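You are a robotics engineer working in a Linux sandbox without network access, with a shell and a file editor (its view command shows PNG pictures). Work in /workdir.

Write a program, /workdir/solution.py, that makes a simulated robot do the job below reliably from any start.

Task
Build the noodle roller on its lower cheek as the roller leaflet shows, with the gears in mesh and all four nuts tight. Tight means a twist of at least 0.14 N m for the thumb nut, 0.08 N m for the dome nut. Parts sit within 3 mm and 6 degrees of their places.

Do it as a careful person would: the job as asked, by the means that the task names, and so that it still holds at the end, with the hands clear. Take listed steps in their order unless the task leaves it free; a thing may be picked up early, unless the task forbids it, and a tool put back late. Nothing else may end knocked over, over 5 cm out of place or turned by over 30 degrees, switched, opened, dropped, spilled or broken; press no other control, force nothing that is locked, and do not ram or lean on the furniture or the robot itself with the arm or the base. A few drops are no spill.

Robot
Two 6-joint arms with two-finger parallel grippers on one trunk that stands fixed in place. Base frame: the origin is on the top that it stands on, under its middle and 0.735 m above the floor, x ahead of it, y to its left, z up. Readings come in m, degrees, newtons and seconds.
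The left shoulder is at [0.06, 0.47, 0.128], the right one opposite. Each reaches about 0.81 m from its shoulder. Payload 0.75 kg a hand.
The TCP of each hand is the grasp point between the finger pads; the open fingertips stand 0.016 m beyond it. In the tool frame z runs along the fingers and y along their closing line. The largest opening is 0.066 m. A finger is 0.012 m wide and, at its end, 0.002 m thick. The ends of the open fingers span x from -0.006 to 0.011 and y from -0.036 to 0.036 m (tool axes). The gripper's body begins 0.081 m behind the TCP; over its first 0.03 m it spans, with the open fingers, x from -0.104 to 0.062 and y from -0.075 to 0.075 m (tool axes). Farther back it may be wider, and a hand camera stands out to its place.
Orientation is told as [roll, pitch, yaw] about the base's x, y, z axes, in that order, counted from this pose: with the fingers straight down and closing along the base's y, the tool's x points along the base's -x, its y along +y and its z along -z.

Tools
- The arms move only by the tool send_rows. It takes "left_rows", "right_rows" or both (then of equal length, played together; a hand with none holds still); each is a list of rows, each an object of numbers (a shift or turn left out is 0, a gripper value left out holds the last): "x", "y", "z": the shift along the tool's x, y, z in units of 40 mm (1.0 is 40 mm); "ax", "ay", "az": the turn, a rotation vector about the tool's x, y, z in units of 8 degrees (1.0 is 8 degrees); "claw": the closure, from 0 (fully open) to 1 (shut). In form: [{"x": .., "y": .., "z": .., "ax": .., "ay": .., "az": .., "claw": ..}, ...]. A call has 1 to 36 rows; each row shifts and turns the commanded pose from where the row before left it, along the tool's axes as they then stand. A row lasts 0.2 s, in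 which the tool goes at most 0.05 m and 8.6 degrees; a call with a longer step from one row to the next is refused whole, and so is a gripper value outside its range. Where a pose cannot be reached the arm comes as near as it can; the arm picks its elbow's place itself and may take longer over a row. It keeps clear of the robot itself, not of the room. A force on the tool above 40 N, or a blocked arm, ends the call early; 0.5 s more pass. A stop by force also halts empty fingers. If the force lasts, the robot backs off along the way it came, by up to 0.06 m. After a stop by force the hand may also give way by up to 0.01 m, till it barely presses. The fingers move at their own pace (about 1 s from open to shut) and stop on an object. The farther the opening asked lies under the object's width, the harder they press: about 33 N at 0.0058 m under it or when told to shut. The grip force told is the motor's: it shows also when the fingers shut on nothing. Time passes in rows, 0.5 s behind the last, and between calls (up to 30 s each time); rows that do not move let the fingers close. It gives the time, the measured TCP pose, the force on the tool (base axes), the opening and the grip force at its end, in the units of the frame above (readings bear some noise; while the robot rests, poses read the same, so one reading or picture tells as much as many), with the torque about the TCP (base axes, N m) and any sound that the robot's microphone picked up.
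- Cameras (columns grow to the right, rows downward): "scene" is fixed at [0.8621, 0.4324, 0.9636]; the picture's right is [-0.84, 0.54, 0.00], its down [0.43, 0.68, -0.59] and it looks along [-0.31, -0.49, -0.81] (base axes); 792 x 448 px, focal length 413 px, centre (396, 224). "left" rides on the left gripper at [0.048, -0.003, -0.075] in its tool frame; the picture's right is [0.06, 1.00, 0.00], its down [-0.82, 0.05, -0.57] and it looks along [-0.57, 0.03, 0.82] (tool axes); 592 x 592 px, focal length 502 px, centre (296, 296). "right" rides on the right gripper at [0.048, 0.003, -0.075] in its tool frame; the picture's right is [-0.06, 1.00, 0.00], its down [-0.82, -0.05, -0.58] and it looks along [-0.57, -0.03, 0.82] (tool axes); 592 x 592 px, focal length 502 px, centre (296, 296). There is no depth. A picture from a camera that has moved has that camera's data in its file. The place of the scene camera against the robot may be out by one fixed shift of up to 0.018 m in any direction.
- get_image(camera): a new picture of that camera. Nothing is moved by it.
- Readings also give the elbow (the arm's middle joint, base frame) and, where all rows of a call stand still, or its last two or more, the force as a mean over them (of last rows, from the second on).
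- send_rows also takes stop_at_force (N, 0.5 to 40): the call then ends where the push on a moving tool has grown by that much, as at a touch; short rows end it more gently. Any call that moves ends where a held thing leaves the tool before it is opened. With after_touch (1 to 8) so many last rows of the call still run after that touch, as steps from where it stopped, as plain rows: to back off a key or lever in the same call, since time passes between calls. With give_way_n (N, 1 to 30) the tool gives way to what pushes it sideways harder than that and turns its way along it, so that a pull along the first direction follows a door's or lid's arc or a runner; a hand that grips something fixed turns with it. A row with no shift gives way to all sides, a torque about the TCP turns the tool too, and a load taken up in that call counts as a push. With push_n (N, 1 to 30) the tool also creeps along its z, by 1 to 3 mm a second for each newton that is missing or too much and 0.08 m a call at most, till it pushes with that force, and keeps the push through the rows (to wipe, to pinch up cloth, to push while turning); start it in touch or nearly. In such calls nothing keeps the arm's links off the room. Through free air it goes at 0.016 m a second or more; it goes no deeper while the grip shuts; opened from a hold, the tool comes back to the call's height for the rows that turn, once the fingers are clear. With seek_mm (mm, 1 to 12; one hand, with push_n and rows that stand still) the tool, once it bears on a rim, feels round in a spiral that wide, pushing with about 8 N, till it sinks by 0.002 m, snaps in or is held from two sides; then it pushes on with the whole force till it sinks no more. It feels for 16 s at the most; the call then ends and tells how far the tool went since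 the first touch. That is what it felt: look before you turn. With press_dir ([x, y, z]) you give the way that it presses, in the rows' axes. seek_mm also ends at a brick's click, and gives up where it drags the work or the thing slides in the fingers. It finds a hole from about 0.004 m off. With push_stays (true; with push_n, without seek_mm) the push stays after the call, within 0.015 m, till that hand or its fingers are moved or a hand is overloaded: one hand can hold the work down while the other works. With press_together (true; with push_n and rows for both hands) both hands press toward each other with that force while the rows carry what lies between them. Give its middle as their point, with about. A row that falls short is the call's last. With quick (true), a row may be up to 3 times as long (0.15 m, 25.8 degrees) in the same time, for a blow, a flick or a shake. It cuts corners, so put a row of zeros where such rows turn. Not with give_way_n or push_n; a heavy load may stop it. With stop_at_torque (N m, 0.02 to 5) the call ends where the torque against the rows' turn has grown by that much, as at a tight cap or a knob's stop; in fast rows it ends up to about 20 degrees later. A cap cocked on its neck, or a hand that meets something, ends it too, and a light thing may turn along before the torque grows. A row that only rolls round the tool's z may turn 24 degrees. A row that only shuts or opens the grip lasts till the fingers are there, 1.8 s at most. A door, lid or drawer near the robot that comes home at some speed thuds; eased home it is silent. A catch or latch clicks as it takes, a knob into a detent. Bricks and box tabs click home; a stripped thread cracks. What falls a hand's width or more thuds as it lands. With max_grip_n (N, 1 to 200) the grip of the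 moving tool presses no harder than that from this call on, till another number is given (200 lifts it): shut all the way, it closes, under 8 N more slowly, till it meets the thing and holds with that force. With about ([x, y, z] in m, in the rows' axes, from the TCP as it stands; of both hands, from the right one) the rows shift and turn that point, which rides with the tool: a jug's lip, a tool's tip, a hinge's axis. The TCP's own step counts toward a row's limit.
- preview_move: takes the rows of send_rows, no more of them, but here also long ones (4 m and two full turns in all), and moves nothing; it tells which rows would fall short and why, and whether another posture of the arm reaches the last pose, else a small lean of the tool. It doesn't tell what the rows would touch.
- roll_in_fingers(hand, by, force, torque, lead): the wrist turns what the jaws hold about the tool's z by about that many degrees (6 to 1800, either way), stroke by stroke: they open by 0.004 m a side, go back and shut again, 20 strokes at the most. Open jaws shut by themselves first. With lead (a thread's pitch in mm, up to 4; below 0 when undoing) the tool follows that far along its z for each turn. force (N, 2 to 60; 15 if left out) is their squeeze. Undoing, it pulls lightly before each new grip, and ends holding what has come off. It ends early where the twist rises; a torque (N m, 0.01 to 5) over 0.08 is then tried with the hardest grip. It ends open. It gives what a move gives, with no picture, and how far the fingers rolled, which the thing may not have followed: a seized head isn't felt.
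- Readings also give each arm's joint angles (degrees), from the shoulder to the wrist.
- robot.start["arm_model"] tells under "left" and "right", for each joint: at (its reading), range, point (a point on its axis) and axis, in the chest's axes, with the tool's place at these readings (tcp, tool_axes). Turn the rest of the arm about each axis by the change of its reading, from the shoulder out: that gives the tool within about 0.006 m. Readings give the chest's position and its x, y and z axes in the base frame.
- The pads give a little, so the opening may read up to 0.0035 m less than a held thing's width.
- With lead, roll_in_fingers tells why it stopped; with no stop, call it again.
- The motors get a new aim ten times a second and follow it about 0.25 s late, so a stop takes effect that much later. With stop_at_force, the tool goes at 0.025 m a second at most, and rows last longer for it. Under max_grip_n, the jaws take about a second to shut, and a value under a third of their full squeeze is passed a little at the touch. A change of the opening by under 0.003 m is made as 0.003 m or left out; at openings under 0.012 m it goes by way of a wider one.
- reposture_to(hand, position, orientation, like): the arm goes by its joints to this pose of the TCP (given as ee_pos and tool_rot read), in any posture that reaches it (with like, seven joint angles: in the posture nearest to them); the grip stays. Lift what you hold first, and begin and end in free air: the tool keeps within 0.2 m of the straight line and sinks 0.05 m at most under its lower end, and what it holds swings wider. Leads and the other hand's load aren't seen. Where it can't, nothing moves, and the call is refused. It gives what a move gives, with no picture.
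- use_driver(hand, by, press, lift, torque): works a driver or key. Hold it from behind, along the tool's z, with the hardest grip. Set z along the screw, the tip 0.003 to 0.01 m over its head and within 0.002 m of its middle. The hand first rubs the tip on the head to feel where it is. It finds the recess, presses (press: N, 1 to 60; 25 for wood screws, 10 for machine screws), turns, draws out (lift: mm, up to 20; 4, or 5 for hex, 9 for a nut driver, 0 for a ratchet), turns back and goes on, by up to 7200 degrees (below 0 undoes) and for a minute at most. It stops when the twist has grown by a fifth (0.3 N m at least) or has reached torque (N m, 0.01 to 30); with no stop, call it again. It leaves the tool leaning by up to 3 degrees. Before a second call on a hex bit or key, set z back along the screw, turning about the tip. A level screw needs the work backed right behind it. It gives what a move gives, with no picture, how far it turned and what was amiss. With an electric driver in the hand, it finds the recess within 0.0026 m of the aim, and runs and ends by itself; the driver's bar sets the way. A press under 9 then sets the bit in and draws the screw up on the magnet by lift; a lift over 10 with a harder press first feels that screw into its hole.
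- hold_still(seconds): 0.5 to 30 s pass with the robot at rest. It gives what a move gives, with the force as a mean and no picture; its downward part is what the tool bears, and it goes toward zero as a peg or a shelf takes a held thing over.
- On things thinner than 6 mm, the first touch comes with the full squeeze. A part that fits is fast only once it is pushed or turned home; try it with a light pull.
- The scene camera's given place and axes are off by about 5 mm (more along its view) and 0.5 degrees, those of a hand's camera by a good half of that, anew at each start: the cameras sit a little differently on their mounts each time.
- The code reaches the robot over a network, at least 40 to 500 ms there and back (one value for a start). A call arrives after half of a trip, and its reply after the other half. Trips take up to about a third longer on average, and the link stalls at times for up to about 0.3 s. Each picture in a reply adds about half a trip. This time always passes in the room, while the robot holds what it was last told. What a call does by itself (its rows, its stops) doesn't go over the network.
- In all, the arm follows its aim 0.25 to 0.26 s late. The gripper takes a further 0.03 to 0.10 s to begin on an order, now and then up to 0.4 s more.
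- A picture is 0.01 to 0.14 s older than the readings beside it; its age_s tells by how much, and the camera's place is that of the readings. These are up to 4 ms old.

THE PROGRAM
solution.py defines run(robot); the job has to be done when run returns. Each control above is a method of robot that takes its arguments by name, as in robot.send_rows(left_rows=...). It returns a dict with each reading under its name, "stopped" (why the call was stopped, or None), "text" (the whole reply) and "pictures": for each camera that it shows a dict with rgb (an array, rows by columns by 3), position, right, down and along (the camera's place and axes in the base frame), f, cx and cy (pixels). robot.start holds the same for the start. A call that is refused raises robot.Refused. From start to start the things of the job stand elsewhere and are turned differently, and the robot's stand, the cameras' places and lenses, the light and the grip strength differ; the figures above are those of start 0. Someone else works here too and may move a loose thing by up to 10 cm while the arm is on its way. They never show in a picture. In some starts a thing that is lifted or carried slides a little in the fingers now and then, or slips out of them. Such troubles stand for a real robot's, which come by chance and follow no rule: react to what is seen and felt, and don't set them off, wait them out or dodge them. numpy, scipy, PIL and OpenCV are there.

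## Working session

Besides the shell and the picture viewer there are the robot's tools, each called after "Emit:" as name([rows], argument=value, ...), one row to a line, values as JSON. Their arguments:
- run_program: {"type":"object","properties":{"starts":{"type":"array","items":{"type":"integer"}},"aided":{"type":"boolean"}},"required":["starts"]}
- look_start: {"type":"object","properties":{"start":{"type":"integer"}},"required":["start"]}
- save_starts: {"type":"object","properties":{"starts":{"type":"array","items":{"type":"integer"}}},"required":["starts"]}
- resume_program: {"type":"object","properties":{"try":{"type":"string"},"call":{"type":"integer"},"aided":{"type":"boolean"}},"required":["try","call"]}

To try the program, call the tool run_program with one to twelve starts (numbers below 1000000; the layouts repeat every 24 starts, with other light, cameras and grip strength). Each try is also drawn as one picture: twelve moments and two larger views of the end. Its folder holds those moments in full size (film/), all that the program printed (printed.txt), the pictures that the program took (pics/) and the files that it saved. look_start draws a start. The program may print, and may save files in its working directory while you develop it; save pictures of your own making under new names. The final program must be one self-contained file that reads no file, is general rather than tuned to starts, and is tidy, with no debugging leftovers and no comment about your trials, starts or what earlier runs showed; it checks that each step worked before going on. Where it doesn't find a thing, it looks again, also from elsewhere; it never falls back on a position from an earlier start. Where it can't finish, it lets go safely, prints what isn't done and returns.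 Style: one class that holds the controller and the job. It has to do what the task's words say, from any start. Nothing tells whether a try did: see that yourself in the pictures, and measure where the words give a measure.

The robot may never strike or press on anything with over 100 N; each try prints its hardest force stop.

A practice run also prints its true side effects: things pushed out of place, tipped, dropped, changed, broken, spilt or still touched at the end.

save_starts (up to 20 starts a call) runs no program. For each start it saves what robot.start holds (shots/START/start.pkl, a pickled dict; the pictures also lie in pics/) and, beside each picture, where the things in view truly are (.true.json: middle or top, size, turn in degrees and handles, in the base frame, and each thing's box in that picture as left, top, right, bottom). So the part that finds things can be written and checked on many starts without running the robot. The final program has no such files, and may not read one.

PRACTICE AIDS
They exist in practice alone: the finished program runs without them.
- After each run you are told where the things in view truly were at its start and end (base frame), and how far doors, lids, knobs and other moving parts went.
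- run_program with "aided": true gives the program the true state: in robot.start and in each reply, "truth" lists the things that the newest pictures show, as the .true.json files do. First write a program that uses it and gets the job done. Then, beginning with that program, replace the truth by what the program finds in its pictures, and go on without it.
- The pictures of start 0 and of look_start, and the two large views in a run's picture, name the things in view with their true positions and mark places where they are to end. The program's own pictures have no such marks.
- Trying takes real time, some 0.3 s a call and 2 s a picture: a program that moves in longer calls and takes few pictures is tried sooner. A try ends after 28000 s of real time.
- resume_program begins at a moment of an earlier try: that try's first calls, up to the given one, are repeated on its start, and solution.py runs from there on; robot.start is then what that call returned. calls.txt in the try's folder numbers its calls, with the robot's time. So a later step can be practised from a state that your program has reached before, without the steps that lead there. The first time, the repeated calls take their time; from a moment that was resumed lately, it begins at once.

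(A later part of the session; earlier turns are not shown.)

```bash
cd /workdir && cat src/c_vision.py
```

```text
# ---------------------------------------------------------------- pictures

def picture_pose(picture):
    axes = Rotation.from_matrix(np.array([picture["right"], picture["down"], picture["along"]]).T)
    return frame(axes.as_matrix(), picture["position"])


def make_view(picture, pose):
    rgb = np.ascontiguousarray(picture["rgb"], np.uint8)
    return Record(rgb=rgb, pose=pose, focal=picture["f"], centre=np.array([picture["cx"], picture["cy"]]) - 0.5,
                  free=np.ones(rgb.shape[:2], np.uint8), movers=[], blockers=[])


def project(view, points):
    local = (points - view.pose[:3, 3]) @ view.pose[:3, :3]
    return local[..., :2] / np.maximum(local[..., 2:], 5 * MM) * view.focal + view.centre


def sample(image, pixels, method=cv2.INTER_LINEAR):
    """The image's values at pixel places of any shape; zero outside of it."""
    if not pixels.size:
        return np.zeros(pixels.shape[:-1] + image.shape[2:], image.dtype)
    table = np.clip(pixels, -9, 9999).astype(np.float32).reshape(-1, pixels.shape[-2], 2)
    return cv2.remap(image, table, None, method).reshape(pixels.shape[:-1] + image.shape[2:])


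def in_sight(view, points, blockers=()):
    seen = sample(view.free, project(view, points), cv2.INTER_NEAREST) > 0
    seen[seen] = ~hidden(points[seen], view.pose[:3, 3], [*blockers, *view.blockers])
    return seen


def mask_fingers(view, mount, opening):
    camera = Record(pose=mount, focal=view.focal, centre=view.centre)
    finger = FINGER + (0, opening / 2, 0)
    for side in (-1, 1):
        for low, high in ((-0.035, 1), (-0.055, -0.03)):
            piece = finger[(finger[:, 2] > low) & (finger[:, 2] < high)] * (1, side, 1)
            cv2.fillConvexPoly(view.free, cv2.convexHull(project(camera, piece).round().astype(np.int32)), 0)
    view.free = cv2.erode(view.free, np.ones((11, 11)), borderValue=0)


def blurred(image, sigma):
    return cv2.GaussianBlur(image.astype(np.float32), (0, 0), sigma)


def light(view, sigma=0.8):
    """Colours on a linear scale, on which a blurred edge keeps its place."""
    return blurred(cv2.LUT(view.rgb, (np.arange(256, dtype=np.float32) / 255) ** 2.2), sigma)


def redness(view):
    red, green, blue = cv2.split(blurred(view.rgb, 0.8))
    return np.clip((red - 2 * green + blue) / (red + 30), 0, 0.3) / 0.3


def white_line(view):
    """How much brighter than the mat around it each pixel is."""
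    image = blurred(view.rgb, 0.8)
    red, green, blue = cv2.split(cv2.morphologyEx(image, cv2.MORPH_OPEN, np.ones((9, 9))))
    return blurred(np.log((image[..., 2] + 20) / (blue + 20)) * ((red < 1.1 * green) & (blue > 0.7 * green)), 1.2)


def outline_in(view, edges, pose, blockers=(), rim_only=False):
    """Those edge samples of a model that show in a view, with their pixels and outward normals."""
    sight = placed(inverse(pose), view.pose[:3, 3]) - edges[:, :3]
    first, second = (sight * edges[:, 6:9]).sum(1) > 0, (sight * edges[:, 9:12]).sum(1) > 0
    rim = first != second
    shown = np.flatnonzero(rim if rim_only else rim | (first & (edges[:, 12] > 0)))
    shown = shown[in_sight(view, placed(pose, edges[shown, :3]), blockers)]
    edges = edges[shown]
    points = placed(pose, edges[:, :3])
    pixels = project(view, points)
    along = project(view, placed(pose, edges[:, :3] + edges[:, 3:6] * edges[:, 13:])) - pixels
    normals = unit(along[:, ::-1] * (1, -1))
    outward = project(view, placed(pose, edges[:, :3] + (edges[:, 6:9] + edges[:, 9:12]) * MM)) - pixels
    normals[(normals * outward).sum(1) < 0] *= -1
    return Record(points=points, pixels=pixels, normals=normals, lengths=norm(along))


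def snap(image, outline, reach, ridge=False):
    """For each sample, how far along its normal the nearest strong edge (or ridge) lies, and its strength."""
    steps = np.arange(-reach - 1, reach + 1.1, 0.5)
    profile = sample(image, outline.pixels[:, None] + outline.normals[:, None] * steps[:, None], cv2.INTER_CUBIC)
    response = profile[:, 1:-1] if ridge else profile[:, :-2] - profile[:, 2:]
    if response.ndim == 3:
        response = norm(response / (profile.mean(1, keepdims=True) + 0.012))
    before, here, after = response[:, :-2], response[:, 1:-1], response[:, 2:]
    peaks = np.maximum(here, 0) * ((here >= before) & (here > after))
    best = (np.sqrt(peaks) * np.exp(-(steps[2:-2] / reach) ** 2)).argmax(1)
    rows = np.arange(len(best))
    before, here, after = before[rows, best], here[rows, best], after[rows, best]
    fine = 0.25 * (before - after) / np.minimum(before - 2 * here + after, -1e-6)
    return steps[best + 2] + np.clip(fine, -0.25, 0.25), peaks[rows, best]


def fit_motions(freedoms, measure, reaches):
    """The motions that bring models onto measured edges, and the information gained about them.

    Each freedom is a pivot frame and how far things may turn about (degrees) and move along (mm) its axes.
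    measure(motions, reach) yields (view, outline, offsets, weights, numbers of the motions that move the outline).
    """
    spreads = np.array([spread for _, spread in freedoms]) * np.repeat([np.radians(1), MM], 3)
    prior, change = np.diag(1 / spreads.ravel() ** 2), np.zeros(spreads.shape)
    motions, information = [np.eye(4)] * len(freedoms), None
    for reach in reaches:
        slopes, offsets, weights = [np.zeros((0, change.size))], [[]], [[]]
        for view, outline, offset, weight, movers in measure(motions, reach):
            local = (outline.points - view.pose[:3, 3]) @ view.pose[:3, :3]
            pull = np.c_[outline.normals, -(outline.normals * local[:, :2]).sum(1) / local[:, 2]]
            pull = (pull * view.focal / local[:, 2:]) @ view.pose[:3, :3].T
            slopes.append(np.zeros((len(pull), change.size)))
            for k in movers:
                axes, origin = freedoms[k][0][:3, :3], freedoms[k][0][:3, 3]
                levers = (outline.points - origin) @ axes - change[k, 3:]
                slopes[-1][:, 6 * k:6 * k + 6] = np.c_[np.cross(levers, pull @ axes), pull @ axes]
            offsets.append(offset)
            weights.append(weight)
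        slopes, offsets, weights = np.vstack(slopes), np.concatenate(offsets), np.concatenate(weights)
        step = np.zeros(change.size)
        for scale in reach * np.array([1, 0.5, 0.3, 0.25]):
            trust = weights / (1 + ((offsets - slopes @ step) / scale) ** 2) ** 2 / (0.5 * reach) ** 2
            information = slopes.T @ (slopes * trust[:, None])
            step = np.linalg.solve(information + prior, slopes.T @ (trust * offsets) - prior @ change.ravel())
        change += step.reshape(change.shape)
        motions = [pivot @ twist(part) @ inverse(pivot) for (pivot, _), part in zip(freedoms, change)]
    return motions, information


def slide(image, outline, reach, step):
    """The pixel shift at which the image falls off most across an outline, and the sum of that fall."""
    shifts = np.stack(grid(*[np.arange(-reach, reach + 1, step)] * 2), 1)[:, None]
    across = outline.normals * step
    fall = sample(image, outline.pixels - across + shifts) - sample(image, outline.pixels + across + shifts)
    best = fall.sum(1).argmax()
    return shifts[best, 0], fall[best].sum()


def locate_camera(view, cheeks, blockers, doubt):
    """The camera's pose by the board's white line and the cheeks, with its information in the camera's axes.

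    doubt is how many degrees the view's pose may be off.
    """
    red, line, crisp = redness(view), white_line(view), light(view)[..., 0] * 3
    cheek_edges = np.vstack([np.c_[placed(pose, CHEEK[:, :3]), (CHEEK[:, 3:12].reshape(-1, 3) @ pose[:3, :3].T)
                                   .reshape(-1, 9), CHEEK[:, 12:]] for pose in cheeks])
    board = np.eye(4)
    if doubt > 2:
        soft, wide = blurred(red, 3), Record(**{**vars(view), "free": np.ones_like(view.free)})
        for reach, step in ((120, 5), (20, 2)):
            trials = []
            for roll in (-7.5, -5, -2.5, 0, 2.5, 5, 7.5):
                rolled = view.pose @ spin("z", roll) @ inverse(view.pose) @ board
                (right, down), score = slide(soft, outline_in(wide, cheek_edges, rolled), reach, step)
                aside = twist(np.r_[-down, right, 0, 0, 0, 0] / (1.06 * view.focal))
                trials.append((score, view.pose @ aside @ inverse(view.pose) @ rolled))
            board = max(trials, key=lambda trial: trial[0])[1]

    def measure(motions, reach):
        pose = motions[0] @ board
        outline = outline_in(view, cheek_edges, pose, solids_at(pose, blockers), rim_only=reach < 10)
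        offsets, strength = snap(red if reach > 3 else crisp, outline, reach)
        yield view, outline, offsets, np.clip(strength / 0.1, 0, 1) ** 2, [0]
        if reach < 10:
            outline = outline_in(view, BOARD_LINE, pose, solids_at(pose, blockers))
            offsets, strength = snap(line, outline, 4 * reach if reach > 5 else reach, ridge=True)
            yield view, outline, offsets, np.clip(strength / 0.15, 0, 1) ** 2 * (strength > 0.04), [0]

    reaches = (14, 10, 10, 9, 9, 6, 5, 3, 2, 2) if doubt > 2 else (9, 9, 6, 5, 3, 2, 2)
    (motion,), information = fit_motions([(view.pose, [doubt] * 3 + [4 * doubt] * 3)], measure, reaches)
    return inverse(motion @ board) @ view.pose, information


CHEEK = np.array(CHEEK_EDGES)


def locate_mount(view, mount):
    """Where the camera truly sits on the hand, from the open fingertips in its picture."""
    samples = []
    for side in (-1, 1):
        near, far = (FINGERTIP / MM + (x, side * FULL_OPENING / MM / 2, 0) for x in (5.1, -5.1))
        for a, b, out in ((near, far, (0, -side, 0)), (far, far + (-4.6, side * 0.5, -20), (0, -side, 0)),
                          (near, near + FINGER_RIDGE * (1, side, 1), (1, 0, 0))):
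            samples += edge(a, b, out, out, True, 0.6)
    samples = np.array(samples)
    camera = Record(pose=mount, focal=view.focal, centre=view.centre)
    darkness = -np.sqrt(light(view)[..., 1]) * 3

    def outline_at(pose):
        pixels = project(camera, placed(pose, samples[:, :3]))
        normals = unit(project(camera, placed(pose, samples[:, :3] + samples[:, 3:6] * MM)) - pixels)[:, ::-1] * (1, -1)
        outward = project(camera, placed(pose, samples[:, :3] + samples[:, 6:9] * MM)) - pixels
        normals *= np.sign((normals * outward).sum(1))[:, None]
        return Record(points=placed(pose, samples[:, :3]), pixels=pixels, normals=normals)

    def measure(motions, reach):
        outline = outline_at(motions[0] @ guess)
        offsets, strength = snap(darkness, outline, reach)
        yield camera, outline, offsets, np.clip(strength / 0.1, 0, 1) ** 2, [0]

    (right, down), _ = slide(blurred(darkness, 4), outline_at(np.eye(4)), 54, 6)
    guess = shift(*mount[:3, :3] @ (right, down, 0) * 0.1 / view.focal)
    (motion,), _ = fit_motions([(shift(*FINGERTIP), [0.01] * 3 + [5] * 3)], measure, (20, 14, 8, 4, 2, 2))
    return inverse(motion @ guess) @ mount


FINGER_RIDGE = np.array([2.6, 5.3, -12])


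def plan_view(view, image, height, xs, ys):
    """The image as seen from above, on a level plane."""
    x, y = np.meshgrid(xs, ys, indexing="ij")
    return sample(image, project(view, np.stack([x, y, height + 0 * x], -1)))


def find_board(view):
    """The board's pose in the frame of the scene camera's given pose, and how well it matches (0 to 1)."""
    cell = 4 * MM
    xs, ys = np.arange(0.05, 1.0, cell), np.arange(-0.72, 0.72, cell)
    red, green, blue = cv2.split(blurred(view.rgb, 0.8))
    mat = plan_view(view, np.clip((1.17 - red / (green + 1)) * 8, 0, 1) * (green > 35), BOARD_TOP, xs, ys)
    paint = plan_view(view, redness(view), 0.028, xs, ys)
    best = (-np.inf, None)
    for yaw in np.arange(-24, 24.1, 1.5):
        def drawn(*outlines):
            image = np.zeros((121, 221), np.float32)
            for outline in outlines:
                cells = (outline - (85, 0)) @ spin("z", yaw)[:2, :2].T * MM / cell + (60, 110)
                cv2.fillPoly(image, [(cells[:, ::-1] * 8).round().astype(np.int32)], 1, shift=3)
            return image

        cheeks = drawn(*[CHEEK_OUTLINE + place[:2] for kind, place in KIT_PLACES if "cheek" in kind])
        score = (cv2.matchTemplate(paint, cheeks, cv2.TM_CCOEFF_NORMED)
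                 + cv2.matchTemplate(mat, drawn(rectangle(-70, 240, -370, 370)) - cheeks, cv2.TM_CCOEFF_NORMED)) / 2
        row, column = np.unravel_index(score.argmax(), score.shape)
        if score[row, column] > best[0]:
            best = score[row, column], shift(xs[row + 60], ys[column + 110]) @ spin("z", yaw) @ shift(-85 * MM)
    return best[1], best[0]


def find_leaflet(view):
    """The pose of the leaflet that leans behind the board."""
    red, _, blue = cv2.split(blurred(view.rgb, 1))
    paper = blurred(np.clip(blue / (red + 1) - 0.55, 0, 0.25) * np.clip(blue / 60 - 1, 0, 1), 1.5)
    edges, best = LEAFLET.edges, (-np.inf, None)
    inward = np.cross(edges[:, 3:6], (0, 0, 1)) * 5 * MM
    x, y = grid(np.arange(-0.22, -0.08, 3 * MM), np.arange(-0.12, 0.12, 4 * MM))
    places = np.c_[x, y, 0 * x][:, None]
    for yaw in range(-20, 21):
        pose = spin("z", yaw) @ spin("y", LEAFLET_SLOPE)
        inside, outside = (sample(paper, project(view, placed(pose, edges[:, :3] + sign * inward) + places))
                           for sign in (1, -1))
        score = (inside - outside).sum(1)
        if score.max() > best[0]:
            best = score.max(), shift(*places[score.argmax(), 0]) @ pose
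    return best[1], best[0]


def closeups(views, point, radius, sharpness):
    """Cut-outs round a point, at no more than so many pixels to the millimetre, the nearest first."""
    found = []
    for view in sorted(views, key=lambda view: norm(point - view.pose[:3, 3])):
        depth = placed(inverse(view.pose), point)[2]
        if depth < 0.03:
            continue
        middle, half = project(view, point), 1.2 * radius * view.focal / depth + 8
        (left, top), (right, bottom) = np.clip([middle - half, middle + half], 0, view.free.shape[::-1]).astype(int)
        free = view.free[top:bottom, left:right]
        if min(free.shape) < 16 or free.sum() < 0.15 * min(4 * half ** 2, view.free.size):
            continue
        zoom = min(1.0, sharpness * depth / MM / view.focal)
        rgb, free = (cv2.resize(image, None, fx=zoom, fy=zoom, interpolation=cv2.INTER_AREA)
                     for image in (view.rgb[top:bottom, left:right], free))
        found.append(Record(rgb=rgb, free=free, pose=view.pose, focal=view.focal * zoom,
                            centre=(view.centre - (left, top) + 0.5) * zoom - 0.5,
                            movers=view.movers, blockers=view.blockers))
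        found[-1].light = light(found[-1])
    return found


def varied(views, point, count):
    """So many views of a point that are near to it and differ in their direction."""
    chosen = []

    def worth(view):
        ray = view.pose[:3, 3] - point
        novelty = min([norm(unit(ray) - unit(other.pose[:3, 3] - point)) for other in chosen], default=1)
        return np.sqrt(novelty) / norm(ray)

    while len(chosen) < min(count, len(views)):
        chosen.append(max(views, key=worth))
    return chosen


def fit_bodies(bodies, freedoms, views, reaches, blockers):
    """The motions that bring bodies (shape, pose, numbers of its motions) onto the edges in the close-ups."""
    def measure(motions, reach):
        for view in views:
            poses = [moved(pose, motions, movers + view.movers) for _, pose, movers in bodies]
            solids = [solid for body, pose in zip(bodies, poses) for solid in solids_at(pose, body[0].solids)]
            for (shape, _, movers), pose in zip(bodies, poses):
                outline = outline_in(view, shape.edges, pose, [*solids, *blockers])
                offsets, strength = snap(view.light, outline, reach)
                weights = np.clip(strength / 0.2, 0, 1) ** 2 * np.clip(outline.lengths / 4, 0, 1)
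                yield view, outline, offsets, weights, movers + view.movers

    return fit_motions(freedoms, measure, reaches)[0]


def moved(pose, motions, movers):
    for k in movers:
        pose = motions[k] @ pose
    return pose


def fit_shape(shape, pose, views, spread, reaches, blockers=(), pivot=None):
    """The pose at which a part's edges meet those in the close-ups."""
    pivot = shift(*placed(pose, shape.middle)) if pivot is None else pivot
    return fit_bodies([(shape, pose, [0])], [(pivot, spread)], views, reaches, blockers)[0] @ pose


def agreement(shape, pose, views, blockers=()):
    """The share of a part's outline that the close-ups confirm."""
    solids, confirmed, total = solids_at(pose, shape.solids) + list(blockers), 0.0, 15.0
    for view in views:
        outline = outline_in(view, shape.edges, pose, solids)
        offsets, strength = snap(view.light, outline, 3)
        confirmed += outline.lengths @ (np.exp(-(offsets / 1.2) ** 2) * np.clip(strength / 0.15 - 0.1, 0, 1))
        total += outline.lengths.sum()
    return confirmed / total


# ---------------------------------------------------------------- finding loose parts

def ramp(values, low, high):
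    return np.clip((values - low) / (high - low), 0, 1)


def colour_logs(view):
    """Red against green, green against blue, and brightness."""
    red, green, blue = cv2.split(np.log(light(view, 1.2) + 0.002))
    return cv2.merge([red - green, green - blue, green])


def mat_colour(view, blockers):
    x, y = grid(np.arange(-0.05, 0.22, 0.01), np.arange(-0.35, 0.35, 0.01))
    points = np.c_[x, y, np.full_like(x, BOARD_TOP)]
    logs = sample(colour_logs(view), project(view, points[in_sight(view, points, blockers)]))
    return np.r_[np.median(logs[:, :2], axis=0), np.percentile(logs[:, 2], 75)] if len(logs) > 100 else None


def tints(view):
    """How much each pixel looks like each material, judged against the mat."""
    warm, yellow, bright = cv2.split(colour_logs(view) - view.mat.astype(np.float32))
    neutral = ramp(warm - 1.2 * yellow, 0.1, 0.24) * ramp(warm, 0.15, 0.25) * ramp(warm, 0.65, 0.55)
    dark = ramp(warm, 0.2, 0.3) * ramp(bright, -0.7, -1.1) * (warm < 1.1) * (yellow < 1.0)
    ground = cv2.morphologyEx(np.where(view.free, blurred(yellow, 3), 9), cv2.MORPH_OPEN, np.ones((111, 111)))
    maps = {"brass": ramp(yellow, 0.7, 1.4) * ramp(yellow - ground, 0.4, 0.9) * (bright > -1.6),
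            "black": np.maximum(neutral * ramp(bright, 0.1, -0.3), dark),
            "white": neutral * ramp(bright, 0, 0.5), "steel": neutral * ramp(bright, -0.7, -0.3), "red": ramp(warm, 1.1, 1.4)}
    return {name: cv2.morphologyEx(image, cv2.MORPH_OPEN, np.ones((3, 3) if name == "brass" else (9, 9)))
            for name, image in maps.items()}


def tint_peaks(views, blockers):
    """For each material, the lone spots just above the bench where the views agree on it, by falling strength."""
    cell = 4 * MM
    xs, ys = np.arange(-0.23, 0.39, cell), np.arange(-0.54, 0.54, cell)
    x, y = grid(xs, ys)
    outside = distances(np.c_[x, y, 0 * x], BOARD).reshape(len(xs), len(ys))
    height = 0.021 - BOARD_TOP * ramp(outside, 0, 0.02)
    points, seen, sums = np.c_[x, y, height.ravel()], 0, {}
    large = [solid for solid in blockers if solid.half.max() > 0.03]
    for view in views:
        sight = norm(points - view.pose[:3, 3]) < 0.52
        sight[sight] = in_sight(view, points[sight], large)
        sight = sight.reshape(len(xs), len(ys))
        seen = seen + sight
        for name, image in tints(view).items():
            sums[name] = sums.get(name, 0) + sight * plan_view(view, image, height, xs, ys)
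    disc, peaks = cv2.getStructuringElement(cv2.MORPH_ELLIPSE, (17, 17)), {}
    for name, total in sums.items():
        expanse = cv2.morphologyEx(np.uint8(blurred((total + 0.01) / (seen + 0.01), 1) > 0.15), cv2.MORPH_OPEN, disc)
        share = blurred((total / (seen + 0.5)) ** 2 * (1 - cv2.dilate(expanse, np.ones((3, 3)))), 1.6)
        share *= np.exp(-outside / 0.05)
        tops = np.flatnonzero((share == cv2.dilate(share, np.ones((7, 7)))) & (share > 0.01))
        peaks[name] = [(share.flat[top], points[top]) for top in sorted(tops, key=share.item, reverse=True)]
    return peaks


def edge_windows(view, half):
    """For eight directions and every pixel, the edge strength in the window round that pixel."""
    image = np.log(view.light + 0.012)
    right, down = cv2.Sobel(image, -1, 1, 0) / 8, cv2.Sobel(image, -1, 0, 1) / 8
    angles = np.arange(8) * np.pi / 8
    across = [norm(right * np.cos(angle) + down * np.sin(angle)) for angle in angles]
    maps = [np.maximum(across[k] - 1.5 * across[k - 4], 0) for k in range(8)]
    maps = [image / (image + 0.12) for image in maps]
    maps = np.array([blurred(image, 0.9) - 0.7 * blurred(image, 3) - 0.06 for image in maps]) * view.free
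    maps = np.pad(maps, ((0, 0), (half, half), (half, half)))
    return np.lib.stride_tricks.sliding_window_view(maps, (2 * half + 1,) * 2, axis=(1, 2))


def search(shape, attitudes, views, place, reach, blockers):
    """The pose of a part that lies near a place in one of these attitudes, and the share of its outline seen."""
    views = varied([view for view in views if in_sight(view, place[None] + (0, 0, 8 * MM), blockers)[0]], place, 5)
    coarse, half = closeups(views[:4], place, shape.radius + reach, 1.4), int(1.4 * reach / MM) + 12
    if not coarse:
        return None, 0.0
    windows = [edge_windows(view, half) for view in coarse]
    steps = np.arange(-reach, reach + MM, 1.5 * MM)
    inside = distances(place * (1, 1, 0), block((-80, -380, -99), (250, 380, 99))) < -reach
    shifts = np.stack(grid(steps, steps, np.linspace(BOARD_TOP, 0, 1 if inside else 6) - BOARD_TOP / 2), 1)
    cells = [np.clip(np.round(project(view, place + shifts) - project(view, place)), -half, half).astype(int) + half
             for view in coarse]
    guesses = []
    for attitude in attitudes:
        pose = attitude @ shift(*-shape.middle)
        pose = shift(*place[:2], BOARD_TOP / 2 - placed(pose, shape.points)[:, 2].min()) @ pose
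        score = np.zeros(len(shifts))
        for view, window, cell in zip(coarse, windows, cells):
            outline = outline_in(view, shape.edges, pose, solids_at(pose, shape.solids[:4]))
            columns, rows = np.round(outline.pixels).astype(int).T
            seen = window[np.round(heading(outline.normals) / 22.5).astype(int) % 8, rows, columns]
            score += np.tensordot(outline.lengths.astype(np.float32), seen, 1)[cell[:, 1], cell[:, 0]]
        guesses.append((score.max(), shift(*shifts[score.argmax()]) @ pose))
    guesses = [pose for _, pose in sorted(guesses, key=lambda guess: -guess[0])]
    tilts = [round(float(tilt_of(pose))) for pose in guesses]
    guesses = [pose for rank, pose in enumerate(guesses) if tilts[:rank].count(tilts[rank]) < 2][:14]
    guesses = [fit_shape(shape, pose, coarse, [10, 10, 10, 3, 3, 3], (4, 3, 3, 2)) for pose in guesses]
    guesses.sort(key=lambda pose: -agreement(shape, pose, coarse, blockers))
    return best_fit(shape, guesses[:3], closeups(views, place, shape.radius + reach, 1.6), blockers)


def best_fit(shape, guesses, views, blockers):
    """Fits a resting part from each guess, and then from the best one's look-alikes."""
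    def fitted(guess):
        pose = fit_shape(shape, guess, views, [8, 8, 8, 3, 3, 3], (4, 3, 2, 2), blockers)
        share = agreement(shape, pose, views, blockers)
        afloat = abs(clearance(placed(pose, shape.edges[:, :3]), 0, blockers)) / MM
        trust = 1 - 0.25 * ramp(afloat, 1.2, 3.5)
        return share * trust, pose

    best = max(map(fitted, guesses), key=lambda fit: fit[0])
    centred = best[1] @ shift(*shape.middle)
    turns = {0: [spin("x", 180)], 90: [spin("z", 30), spin("z", 60)], 360: []}[shape.period]
    alike = [centred @ turn @ shift(*-shape.middle) @ shift(z=lift) for turn in turns
             for lift in ([0] if shape.period else [0, -4 * MM, -8 * MM])]
    best = max([best, *map(fitted, alike)], key=lambda fit: fit[0])
    return best[1], best[0]


def at_rest(shape, pose):
    """A fitted pose, set exactly level on the board or the table where it nearly is so."""
    middle, tilt = placed(pose, shape.middle), tilt_of(pose)
    if shape is SHAPES["gear"] and tilt > 90:
        return at_rest(shape, pose @ shift(z=2 * shape.middle[2]) @ spin("x", 180))
    if not shape.period:
        pose = shift(*middle) @ spin("z", heading(pose[:3, 2])) @ spin("y", tilt) @ shift(*-shape.middle)
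    level = shift(*middle) @ spin("z", yaw_of(pose)) @ spin("x", 180 * (tilt > 90)) @ shift(*-shape.middle)
    for ground in (0, BOARD_TOP):
        drop = placed(level, shape.edges[:, :3])[:, 2].min() - ground
        if abs(wrapped(tilt, 180)) < 9 and abs(drop) < 1.5 * MM:
            return shift(z=-drop) @ level
    return pose


def round_attitudes(tilts, phases=(0,)):
    return [spin("z", azimuth) @ spin("y", tilt) @ spin("z", phase) for tilt in tilts for phase in phases
            for azimuth in np.linspace(0, 360, 1 + int(27 * np.sin(np.radians(tilt))), endpoint=False)]


def long_attitudes(leans, step=6):
    return [spin("z", yaw) @ spin("y", pitch) @ spin("x", roll) for pitch, roll in leans for yaw in range(0, 360, step)]


ANY_WAY = [round_attitudes([0, 180]), round_attitudes(range(15, 180, 15))]
CRANK_UP = long_attitudes([(12, 0), (0, 0), (26, 0)])
CRANK_OVER = long_attitudes([(pitch, roll) for pitch in (-12, 0, 12) for roll in (-95, 95)] + [(-12, 0)])
ATTITUDES = {
    "bush": ANY_WAY, "dome nut": ANY_WAY, "thumb nut": ANY_WAY, "crank": [CRANK_UP, CRANK_OVER],
    "gear": [round_attitudes([0], (0, 7.5, 15, 22.5)), round_attitudes([15, 30, 45, 60, 75, 90], (0, 10, 20))],
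}
MATERIALS = {"white": ["gear"], "black": ["thumb nut"], "brass": ["bush", "dome nut"], "steel": ["crank"]}
LOOSE_PARTS = ["bush"] * 4 + ["thumb nut"] * 3 + ["gear"] * 2 + ["crank", "dome nut"]
```

```bash
cd /workdir && cat src/d_control.py src/e_finding.py src/f_planning.py
```

```text
# ---------------------------------------------------------------- the job

SURVEY = [(30, 50, 15, 0), (-10, -20, 35, 10), (-50, 190, 15, 0), (-70, 370, 15, 0), (70, 390, 15, 0), (220, 370, 10, 10),
          (220, 200, 10, 15), (210, 30, 10, 20), (40, 30, 0, 35), (220, 120, -25, 35), (210, 330, 25, 30),
          (40, 400, 30, 25), (-70, 340, -20, 25), (-30, 150, -30, 30)]


LIFT, HOVER, JAW_PLAY = 25 * MM, 18 * MM, 7 * MM
ASSEMBLY_MIDDLE = np.array([15, 0, 95]) * MM


class Trouble(Exception):
    """A step did not work."""


class RollerBuilder:
    def __init__(self, robot):
        self.robot = robot
        self.arms, self.parts, self.views, self.fixtures = {}, [], [], list(FIXTURES)
        self.assembly, self.known_efforts = np.eye(4), {}
        for hand in HANDS:
            model = robot.start["arm_model"][hand]
            self.arms[hand] = Record(
                hand=hand, shoulder=np.round(robot.start["chest position"], 3) + model["point"][1], base=np.eye(4),
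                offsets=np.zeros(6), friction=np.zeros((6, 2)), doubt=FRICTION_DOUBT, held=None)
        self.read(robot.start)
        for hand, arm in self.arms.items():
            arm.aim = forward(arm, arm.told)
            arm.mount = inverse(arm.aim) @ picture_pose(robot.start["pictures"][hand])

    # ------------------------------------------------------------ moving

    def read(self, reply):
        """Takes over a reply's readings; the tool's pose sharpens the rounded joint angles."""
        self.reply = reply
        for hand, arm in self.arms.items():
            told = np.delete(reply[f"{hand}_joint angles"], 2)
            tool = forward(arm, told)
            turn = Rotation.from_euler("xyz", reply[f"{hand}_tool_rot"], degrees=True).as_matrix() * (-1, 1, -1)
            miss = np.r_[Rotation.from_matrix(turn @ tool[:3, :3].T).as_rotvec(), reply[f"{hand}_ee_pos"] - tool[:3, 3]]
            weights = 1 / np.repeat([6e-4, 0.12 * MM], 3)
            slopes = jacobian(arm, told) * weights[:, None]
            arm.told = told + np.linalg.solve(slopes.T @ slopes + np.eye(6) / 0.03 ** 2, slopes.T @ (miss * weights))
            arm.width = reply[f"{hand}_width"]

    @staticmethod
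    def joints(arm):
        return arm.told + arm.offsets

    def other(self, arm):
        return self.arms[HANDS[arm.hand == "left"]]

    def tool(self, arm):
        return arm.base @ forward(arm, self.joints(arm))

    @staticmethod
    def solve(arm, poses):
        return backward(arm, inverse(arm.base) @ poses)

    @staticmethod
    def margin(arm, joints):
        return np.minimum(joint_margin(joints), joint_margin(joints - arm.offsets))

    def send(self, arm, aims, **options):
        """Commands a series of poses in the base frame."""
        rows = []
        for aim in aims:
            distance, angle = gap(arm.aim, aim)
            count = int(max(distance / 0.045, angle / 8.4)) + 1
            start, change = arm.aim, untwist(inverse(arm.aim) @ aim)
            for share in np.linspace(0, 1, count + 1)[1:]:
                step = untwist(inverse(arm.aim) @ start @ twist(change * share))
                values = np.r_[np.degrees(step[:3]) / 8, step[3:] / 0.04]
                rows.append(dict(zip(("ax", "ay", "az", "x", "y", "z"), values.tolist())))
                arm.aim = arm.aim @ twist(step)
        for first in range(0, len(rows), 36):
            self.read(self.robot.send_rows(**{f"{arm.hand}_rows": rows[first:first + 36]}, **options))
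            if self.reply["stopped"] or "out of reach" in self.reply["text"]:
                arm.aim, arm.in_step = forward(arm, arm.told), False
                raise Trouble(f"the {arm.hand} arm stopped: {self.reply['stopped'] or 'out of reach'}")

    def synchronise(self, arm):
        """Makes the commanded pose known again by commanding it outright; for free air only."""
        turn = Rotation.from_matrix(arm.aim[:3, :3] * (-1, 1, -1)).as_euler("xyz", degrees=True)
        self.read(self.robot.reposture_to(hand=arm.hand, position=arm.aim[:3, 3].tolist(), orientation=turn.tolist(),
                                          like=np.insert(arm.told, 2, 0).tolist()))
        arm.in_step = True

    def follow(self, arm, path, push=None, **options):
        """Runs through joint angles, aiming past them by as much as weight and friction hold each joint back.

        push is the downward force that the tool is to exert; without one it is in free air, and the friction is learnt.
        """
        start, slack, aims = self.joints(arm), np.zeros(6), []
        for before, joints in zip([start, *path], path):
            slack = np.clip(slack + (joints - before) / LEAST_MOTION, -1, 1)
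            lever, ways = jacobian(arm, joints, (0, 0, -0.1))[5], np.c_[1 - slack, 1 + slack] / 2
            lead = LEAD + LEAD_PER_LEVER * lever + (DEAD_BAND - BAND_PER_LEVER * lever) * slack
            lead -= np.degrees((push or 0) * jacobian(arm, joints, FINGERTIP)[5]) / STIFFNESS
            aims.append(joints - arm.offsets + lead + (ways * arm.friction).sum(1))
        self.send(arm, forward(arm, np.array(aims)), **options)
        if push is None:
            self.learn(arm, slack, path[-1] - self.joints(arm), self.joints(arm) - start)

    @staticmethod
    def learn(arm, slack, miss, motion):
        """Kalman step for how far each joint has to be overdriven backward and forward."""
        forgotten = min(1.0, 0.03 + np.abs(motion[:5]).max() / 50)
        doubt, ways = arm.doubt + forgotten * (FRICTION_DOUBT - arm.doubt), np.c_[1 - slack, 1 + slack] / 2
        driven, stuck = ~STICKY | (np.abs(slack) > 0.8), STICKY & (np.abs(motion) < 0.03)
        shared = (doubt * ways[:, None]).sum(2)
        gain = shared * (driven / ((shared * ways).sum(1) + AIM_NOISE ** 2))[:, None]
        arm.friction = np.clip(arm.friction + gain * (miss + 0.15 * slack * stuck)[:, None], -1, 1)
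        arm.doubt = doubt - (gain * ~stuck[:, None])[:, :, None] * shared[:, None]

    def line(self, arm, poses, point):
        """Joint angles for tool poses; a sticky joint is left alone where the others can place the point."""
        path, weights = [self.joints(arm)], 1 / np.r_[[np.radians(0.35)] * 3, 0.1 * MM, 0.1 * MM, 0.4 * MM]
        for exact in self.solve(arm, np.array(poses)):
            slopes, kept, best = jacobian(arm, exact, point) * weights[:, None], np.zeros(6, bool), exact
            for joint in (2, 0, 1):
                kept[joint] = True
                change = (path[-1] - exact) * kept
                change[~kept] = np.linalg.lstsq(slopes[:, ~kept], -slopes @ change, rcond=None)[0]
                kept[joint] = norm(slopes @ change) < 1.5
                best = exact + change if kept[joint] else best
            path.append(best)
        return path[1:]

    def glide(self, arm, goal, step=8 * MM, point=FINGERTIP, **options):
        """Goes straight to a pose, in steps of at most this length."""
        start = self.tool(arm)
        change = untwist(inverse(start) @ goal)
        count = int(max(norm(change[3:]), 0.15 * norm(change[:3])) / step) + 1
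        poses = [start @ twist(change * (k + 1) / count) for k in range(count)]
        self.follow(arm, self.line(arm, poses, point), **options)

    def settle(self, arm, goal, point=FINGERTIP):
        """Corrects the tool's pose until the sticky joints are right and a point of the tool is in its place."""
        for attempt in range(12):
            wanted = self.line(arm, [goal], point)[0] - self.joints(arm)
            miss = placed(goal, point) - placed(self.tool(arm), point)
            if norm(miss) < (0.9 + attempt / 10) * MM and (attempt > 4 or np.abs(wanted[STICKY]).max() < 0.06):
                return
            self.glide(arm, goal, point=point)

    def jaws(self, arm, opening, **options):
        row = {"claw": float(np.clip(1 - opening / 0.066, 0, 1))}
        self.read(self.robot.send_rows(**{f"{arm.hand}_rows": [row]}, **options))

    # ------------------------------------------------------------ keeping clear

    def solids(self, *skipped):
        """Everything that stands on the table."""
        return self.fixtures + [solid for part in self.parts if not part.holder and all(part is not s for s in skipped)
                                for solid in solids_at(part.pose, part.shape.solids)]

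    def body(self, arm, joints=None):
        return solids_at(arm.base, arm_solids(arm, self.joints(arm) if joints is None else joints))

    def obstacles(self, arm, *skipped):
        return self.solids(*skipped) + self.body(self.other(arm))

    @staticmethod
    def room(arm, joints, solids, opening, load=np.zeros((0, 3)), caution=1.0):
        """How much room the arm has, with the points of a load in its tool frame."""
        elbow, wrist, tool = (arm.base @ link for link in links(arm, joints))
        forearm = np.linspace(elbow[:3, 3], wrist[:3, 3], 10)
        return min(clearance(forearm, 0.04, solids),
                   clearance(placed(tool, np.vstack([hand_points(opening), load])),
                             np.r_[caution * HAND_MARGIN, np.zeros(len(load))], solids))

    @staticmethod
    def between(arm, start, goal, distance=0.036, angle=7.5):
        """A straight way in joint space, in steps of at most this size, without its start."""
        poses = forward(arm, np.linspace(start, goal, 9))
        count = max(max(d / distance, a / angle) for d, a in map(gap, poses, poses[1:])) * 8
        return np.linspace(start, goal, int(count) + 2)[1:]

    def route(self, arm, goal):
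        """Corners of a free way to the goal; where needed it rises straight up, and from there at the shoulder."""
        start, solids = self.joints(arm), self.obstacles(arm)
        load = placed(arm.held.grip, arm.held.shape.points) if arm.held else np.zeros((0, 3))

        def room(joints):
            return self.room(arm, joints, solids, arm.width, load)

        def free(a, b):
            for joints in self.between(arm, a, b, 0.008, 4):
                place = forward(arm, joints)[:3, 3]
                if room(joints) < min(0.014, *[spare + 0.1 * max(0, norm(place - end) - 0.02) for end, spare in ends]):
                    return False
            return True

        def exits(joints, spare):
            column = [joints]
            for higher in self.solve(arm, shift(z=np.arange(1, 7) * 0.03) @ arm.base @ forward(arm, joints)):
                if self.margin(arm, higher) < 0 or room(higher) < spare - MM:
                    break
                column.append(higher)
            lifts = [column[-1] + (0, -up - fold, 1.6 * fold, 0, 0, 0) for up in (6, 14, 26) for fold in (0, 15)]
            return ([column[:count] for count in sorted({min(count, len(column)) for count in (1, 3, 5, 7)})]
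                    + [column + [lift] for lift in lifts if lift[1] > JOINT_LOW[1] and free(column[-1], lift)])

        ends = [(forward(arm, joints)[:3, 3], room(joints) - MM) for joints in (start, goal)]
        arrivals = [way[::-1] for way in exits(goal, ends[1][1])]
        ways = [(out, [], back) for out in exits(start, ends[0][1]) for back in arrivals]
        ways += [(out, [np.r_[middle[0], PARKED[1:3], middle[3:]]], back)
                 for out, _, back in ways for middle in [(out[-1] + back[0]) / 2]]
        for out, detour, back in sorted(ways, key=lambda way: np.abs(np.diff(sum(way, []), axis=0))[:, :3].sum()):
            if all(map(free, out[-1:] + detour, detour + back[:1])):
                return out + detour + back
        raise Trouble(f"the {arm.hand} arm finds no free way")

    def travel(self, arm, goal):
        way = self.route(arm, goal)
        self.follow(arm, np.vstack([self.between(arm, a, b) for a, b in zip(way, way[1:])]))

    def park(self, arm):
        if np.abs(self.joints(arm) - PARKED)[:3].max() > 6:
            self.travel(arm, np.r_[PARKED[:5], self.joints(arm)[5]])

    def stand_by(self, arm):
        """Sends an empty hand to its post, from which it watches the assembly."""
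        if np.abs(self.joints(arm) - arm.post).max() > 4:
            self.travel(arm, arm.post)
        if arm.width < FULL_OPENING - 2 * MM:
            self.jaws(arm, FULL_OPENING)
        if not arm.in_step:
            self.synchronise(arm)

    # ------------------------------------------------------------ looking

    def snapshot(self, arm):
        view = make_view(self.robot.get_image(camera=arm.hand)["pictures"][arm.hand], self.tool(arm) @ arm.mount)
        view.arm, view.told, view.blockers = arm, arm.told, self.body(self.other(arm))
        mask_fingers(view, arm.mount, arm.width + (MM if arm.held else 0))
        return view

    def viewpoint(self, arm, target, swing, slant, distance, lowest=0.0):
        """Joint angles that aim the camera at a point, or None.

        It looks as nearly as it can at this slant from straight down, and swung aside from the arm's direction.
        """
        direction = spin("z", heading(target - placed(arm.base, arm.shoulder)) + swing) @ spin("y", 180 - slant)
        poses = leaning(*grid(np.arange(0, 360, 10), np.arange(-60, 90, 5)))
        cameras = poses @ arm.mount @ spin("x", 6)
        poses[:, :3, 3] = target - cameras[:, :3, 2] * distance - cameras[:, :3, 3]
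        joints = self.solve(arm, poses)
        cost = np.degrees(np.arccos(np.clip(cameras[:, :3, 2] @ direction[:3, 2], -1, 1)))
        cost += 0.04 * np.abs(joints - self.joints(arm)).sum(1)
        usable, solids = np.flatnonzero((self.margin(arm, joints) > 2) & (poses[:, 2, 3] > lowest)), self.obstacles(arm)
        return next((joints[index] for index in sorted(usable, key=cost.item)
                     if self.room(arm, joints[index], solids, FULL_OPENING) > 0.012), None)

    def look(self, arm, *aim, **options):
        """Takes a picture from a viewpoint; None where the arm does not get there."""
        joints = self.viewpoint(arm, *aim, **options)
        if joints is None:
            return None
        self.travel(arm, joints)
        self.read(self.robot.send_rows(**{f"{arm.hand}_rows": [{}]}))
        return self.snapshot(arm)

    def sight(self, view, doubt):
        """Locates a hand camera's view on the board and keeps that for the arm's calibration."""
        cheeks = [part.pose for part in self.parts if "cheek" in part.kind and not part.holder]
        view.located, view.information = locate_camera(view, cheeks, self.solids(), doubt)

    def calibrate(self, arm):
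        """Fits the joints' offsets, the arm's place and the camera's turn to the located views."""
        views = [view for view in self.views if view.arm is arm]
        told, seen = np.array([view.told for view in views]), inverse(np.array([view.located for view in views]))
        floor = np.diag(np.repeat([np.radians(0.05), 0.2 * MM], 3) ** 2)
        weights = [np.linalg.cholesky(inverse(4 * inverse(view.information + np.eye(6)) + floor)).T for view in views]
        scales = np.r_[[3] * 6, 0.02, 0.02, 0.003, [np.radians(0.15)] * 3]

        def misfit(values):
            change = values * scales
            arm.offsets, arm.base = change[:6], shift(*change[6:9]) @ self.base
            arm.mount = shift(*FINGERTIP) @ twist(np.r_[change[9:], 0, 0, 0]) @ shift(*-FINGERTIP) @ arm.first_mount
            off = seen @ arm.base @ forward(arm, told + arm.offsets) @ arm.mount
            off = np.c_[Rotation.from_matrix(off[:, :3, :3]).as_rotvec(), off[:, :3, 3]]
            return np.r_[(weights @ off[..., None]).ravel(), values]

        values = least_squares(misfit, np.zeros(12), loss="soft_l1").x
        self.misfit = misfit(least_squares(misfit, values, loss="cauchy", f_scale=2).x)
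        for view in views:
            view.pose = arm.base @ forward(arm, view.told + arm.offsets) @ arm.mount

    def find_bench(self):
        """Moves the hands out of the scene camera's way and finds the board and the leaflet."""
        for arm in self.arms.values():
            way = [arm.told, arm.told - (0, 16, 0, 0, 0, 0), PARKED]
            self.follow(arm, np.vstack([self.between(arm, a, b) for a, b in zip(way, way[1:])]))
            self.synchronise(arm)
        picture = self.robot.get_image(camera="scene")["pictures"]["scene"]
        given = picture_pose(picture)
        self.scene = make_view(picture, given)
        board, match = find_board(self.scene)
        if match < 0.5:
            raise Trouble("the roller board is not to be seen")
        for kind, place in KIT_PLACES:
            self.add(kind, shift(*np.array(place) * MM))
        self.scene.pose = inverse(board) @ given
        self.sight(self.scene, 1)
        self.scene.pose = self.scene.located
        board = given @ inverse(self.scene.pose)
        self.base = inverse(shift(*board[:2, 3]) @ spin("z", yaw_of(board)))
        self.leaflet, = solids_at(find_leaflet(self.scene)[0], LEAFLET.solids)
        self.fixtures.append(self.leaflet)
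        for arm in self.arms.values():
            arm.base = self.base

    def add(self, kind, pose):
        """Notes a part; home is its pose in the assembly, once it belongs to that."""
        home = pose if kind in ("lower cheek", "rod") else None
        self.parts.append(Record(kind=kind, shape=SHAPES[kind], pose=pose, holder=None, home=home))

    def survey(self, arm):
        """Photographs the arm's half of the table, and calibrates the arm on these pictures."""
        side, given_mount, mounts = -SIDE[arm.hand], arm.mount, []
        for number, (x, y, swing, slant) in enumerate(SURVEY):
            target = np.array([x, side * y, 15]) * MM
            view = self.look(arm, target, side * swing, slant, 0.1 + 0.25 / np.cos(np.radians(slant)), lowest=0.22)
            if view is None:
                continue
            mounts.append(locate_mount(view, given_mount))
            arm.first_mount = np.median(mounts, axis=0)
            self.sight(view, 5 if number < 2 else 1.5)
            self.views.append(view)
            self.calibrate(arm)
        self.park(arm)
        arm.post = self.viewpoint(arm, ASSEMBLY_MIDDLE, 0, 62, 0.3)

    # ------------------------------------------------------------ finding parts

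    def detect(self, views, missing):
        """Adds the missing kinds of parts that the views show, and takes them off that list."""
        mat = None
        for view in self.views + views:
            if not hasattr(view, "mat"):
                colour = mat_colour(view, self.solids())
                view.mat = mat if colour is None else colour
            mat = view.mat
        peaks = tint_peaks(views, self.solids())
        for material, kinds in MATERIALS.items():
            for strength, place in peaks[material][:9]:
                wanted, solids = [kind for kind in kinds if kind in missing], self.solids()
                if wanted and clearance(place[None], 0, solids[1:]) > 5 * MM and distances(place, self.leaflet) > 0.025:
                    share, kind, pose = self.recognise(wanted, views, place, solids)
                    LOG('detect', kind, round(share, 2), round(strength, 2), place * 1e3)
                    if share > 0.59:
                        self.add(kind, at_rest(SHAPES[kind], pose))
                        missing.remove(kind)

    @staticmethod
    def recognise(kinds, views, place, solids):
        """Which of these kinds fits best near a place; the usual attitudes are tried first."""
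        best = 0.0, None, None
        for stage in (0, 1):
            for kind in kinds:
                if best[0] < 0.67:
                    reach = 0.35 * SHAPES[kind].radius + 7 * MM
                    pose, share = search(SHAPES[kind], ATTITUDES[kind][stage], views, place, reach, solids)
                    best = max(best, (share, kind, pose), key=lambda fit: fit[0])
        return best

    # ------------------------------------------------------------ choosing grips

    def effort(self, arm, tools, opening, solids, rise):
        """What speaks against each tool pose, which the hand has to leave straight upward; and its joint angles."""
        joints, raised = self.solve(arm, tools), self.solve(arm, shift(z=rise) @ tools)
        margin = np.minimum(self.margin(arm, joints), self.margin(arm, raised))
        slope, cost = np.abs(tools[:, 2, 1]), np.full(len(tools), np.inf)
        for index in np.flatnonzero((margin > 0) & (slope < 0.5) & (tools[:, 2, 2] < -0.3)):
            room = self.room(arm, joints[index], solids, opening, caution=3.5)
            if room > 0 or (room > -0.012 and self.room(arm, joints[index], solids, opening, caution=0.5) > 0):
                cost[index] = 25 / (margin[index] + 3) - 0.5 * min(room, 0) / MM + 12 * slope[index]
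        return cost + 4 * (1 + tools[:, 2, 2]), joints

    def efforts(self, arm, part, site, pose, rise):
        """The effort and the wrist's roll of each of a site's grips, with the part in a pose."""
        key = arm.hand, id(site), pose.tobytes()
        if key not in self.known_efforts:
            solids, usable = self.solids(part) + solids_at(pose, part.shape.solids), np.isfinite(site.cost)
            cost, roll = np.full(usable.shape, np.inf), np.zeros(usable.shape)
            cost[usable], joints = self.effort(arm, pose @ site.tools[usable], site.width + JAW_PLAY, solids, rise)
            roll[usable] = joints[:, 5]
            self.known_efforts[key] = cost, roll
        return self.known_efforts[key]

    def transfer(self, part, start, goal, rise, period):
        """The best way to bring a part from one pose to another in a single grip, or None."""
        plans = []
        for arm in self.arms.values():
            for site in GRIP_SITES[part.kind]:
                take, first_roll = self.efforts(arm, part, site, start, LIFT)
                if np.isinf(take).all() or any(plan.cost < take.min() + site.cost.min() + 2 for plan in plans):
                    continue
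                put, last_roll = self.efforts(arm, part, site, goal, rise)
                for turn in range(0, 36, max(period // 10, 1)):
                    cost = take + site.cost + np.roll(put, -turn, 0) + abs(first_roll - np.roll(last_roll, -turn, 0)) / 80
                    best = np.unravel_index(cost.argmin(), cost.shape)
                    if np.isfinite(cost[best]):
                        plans.append(Record(cost=cost[best], arm=arm, site=site, tool=site.tools[best],
                                            turn=spin("z", 10 * turn), lean=LEANS[best]))
        return min(plans, key=lambda plan: plan.cost, default=None)
```

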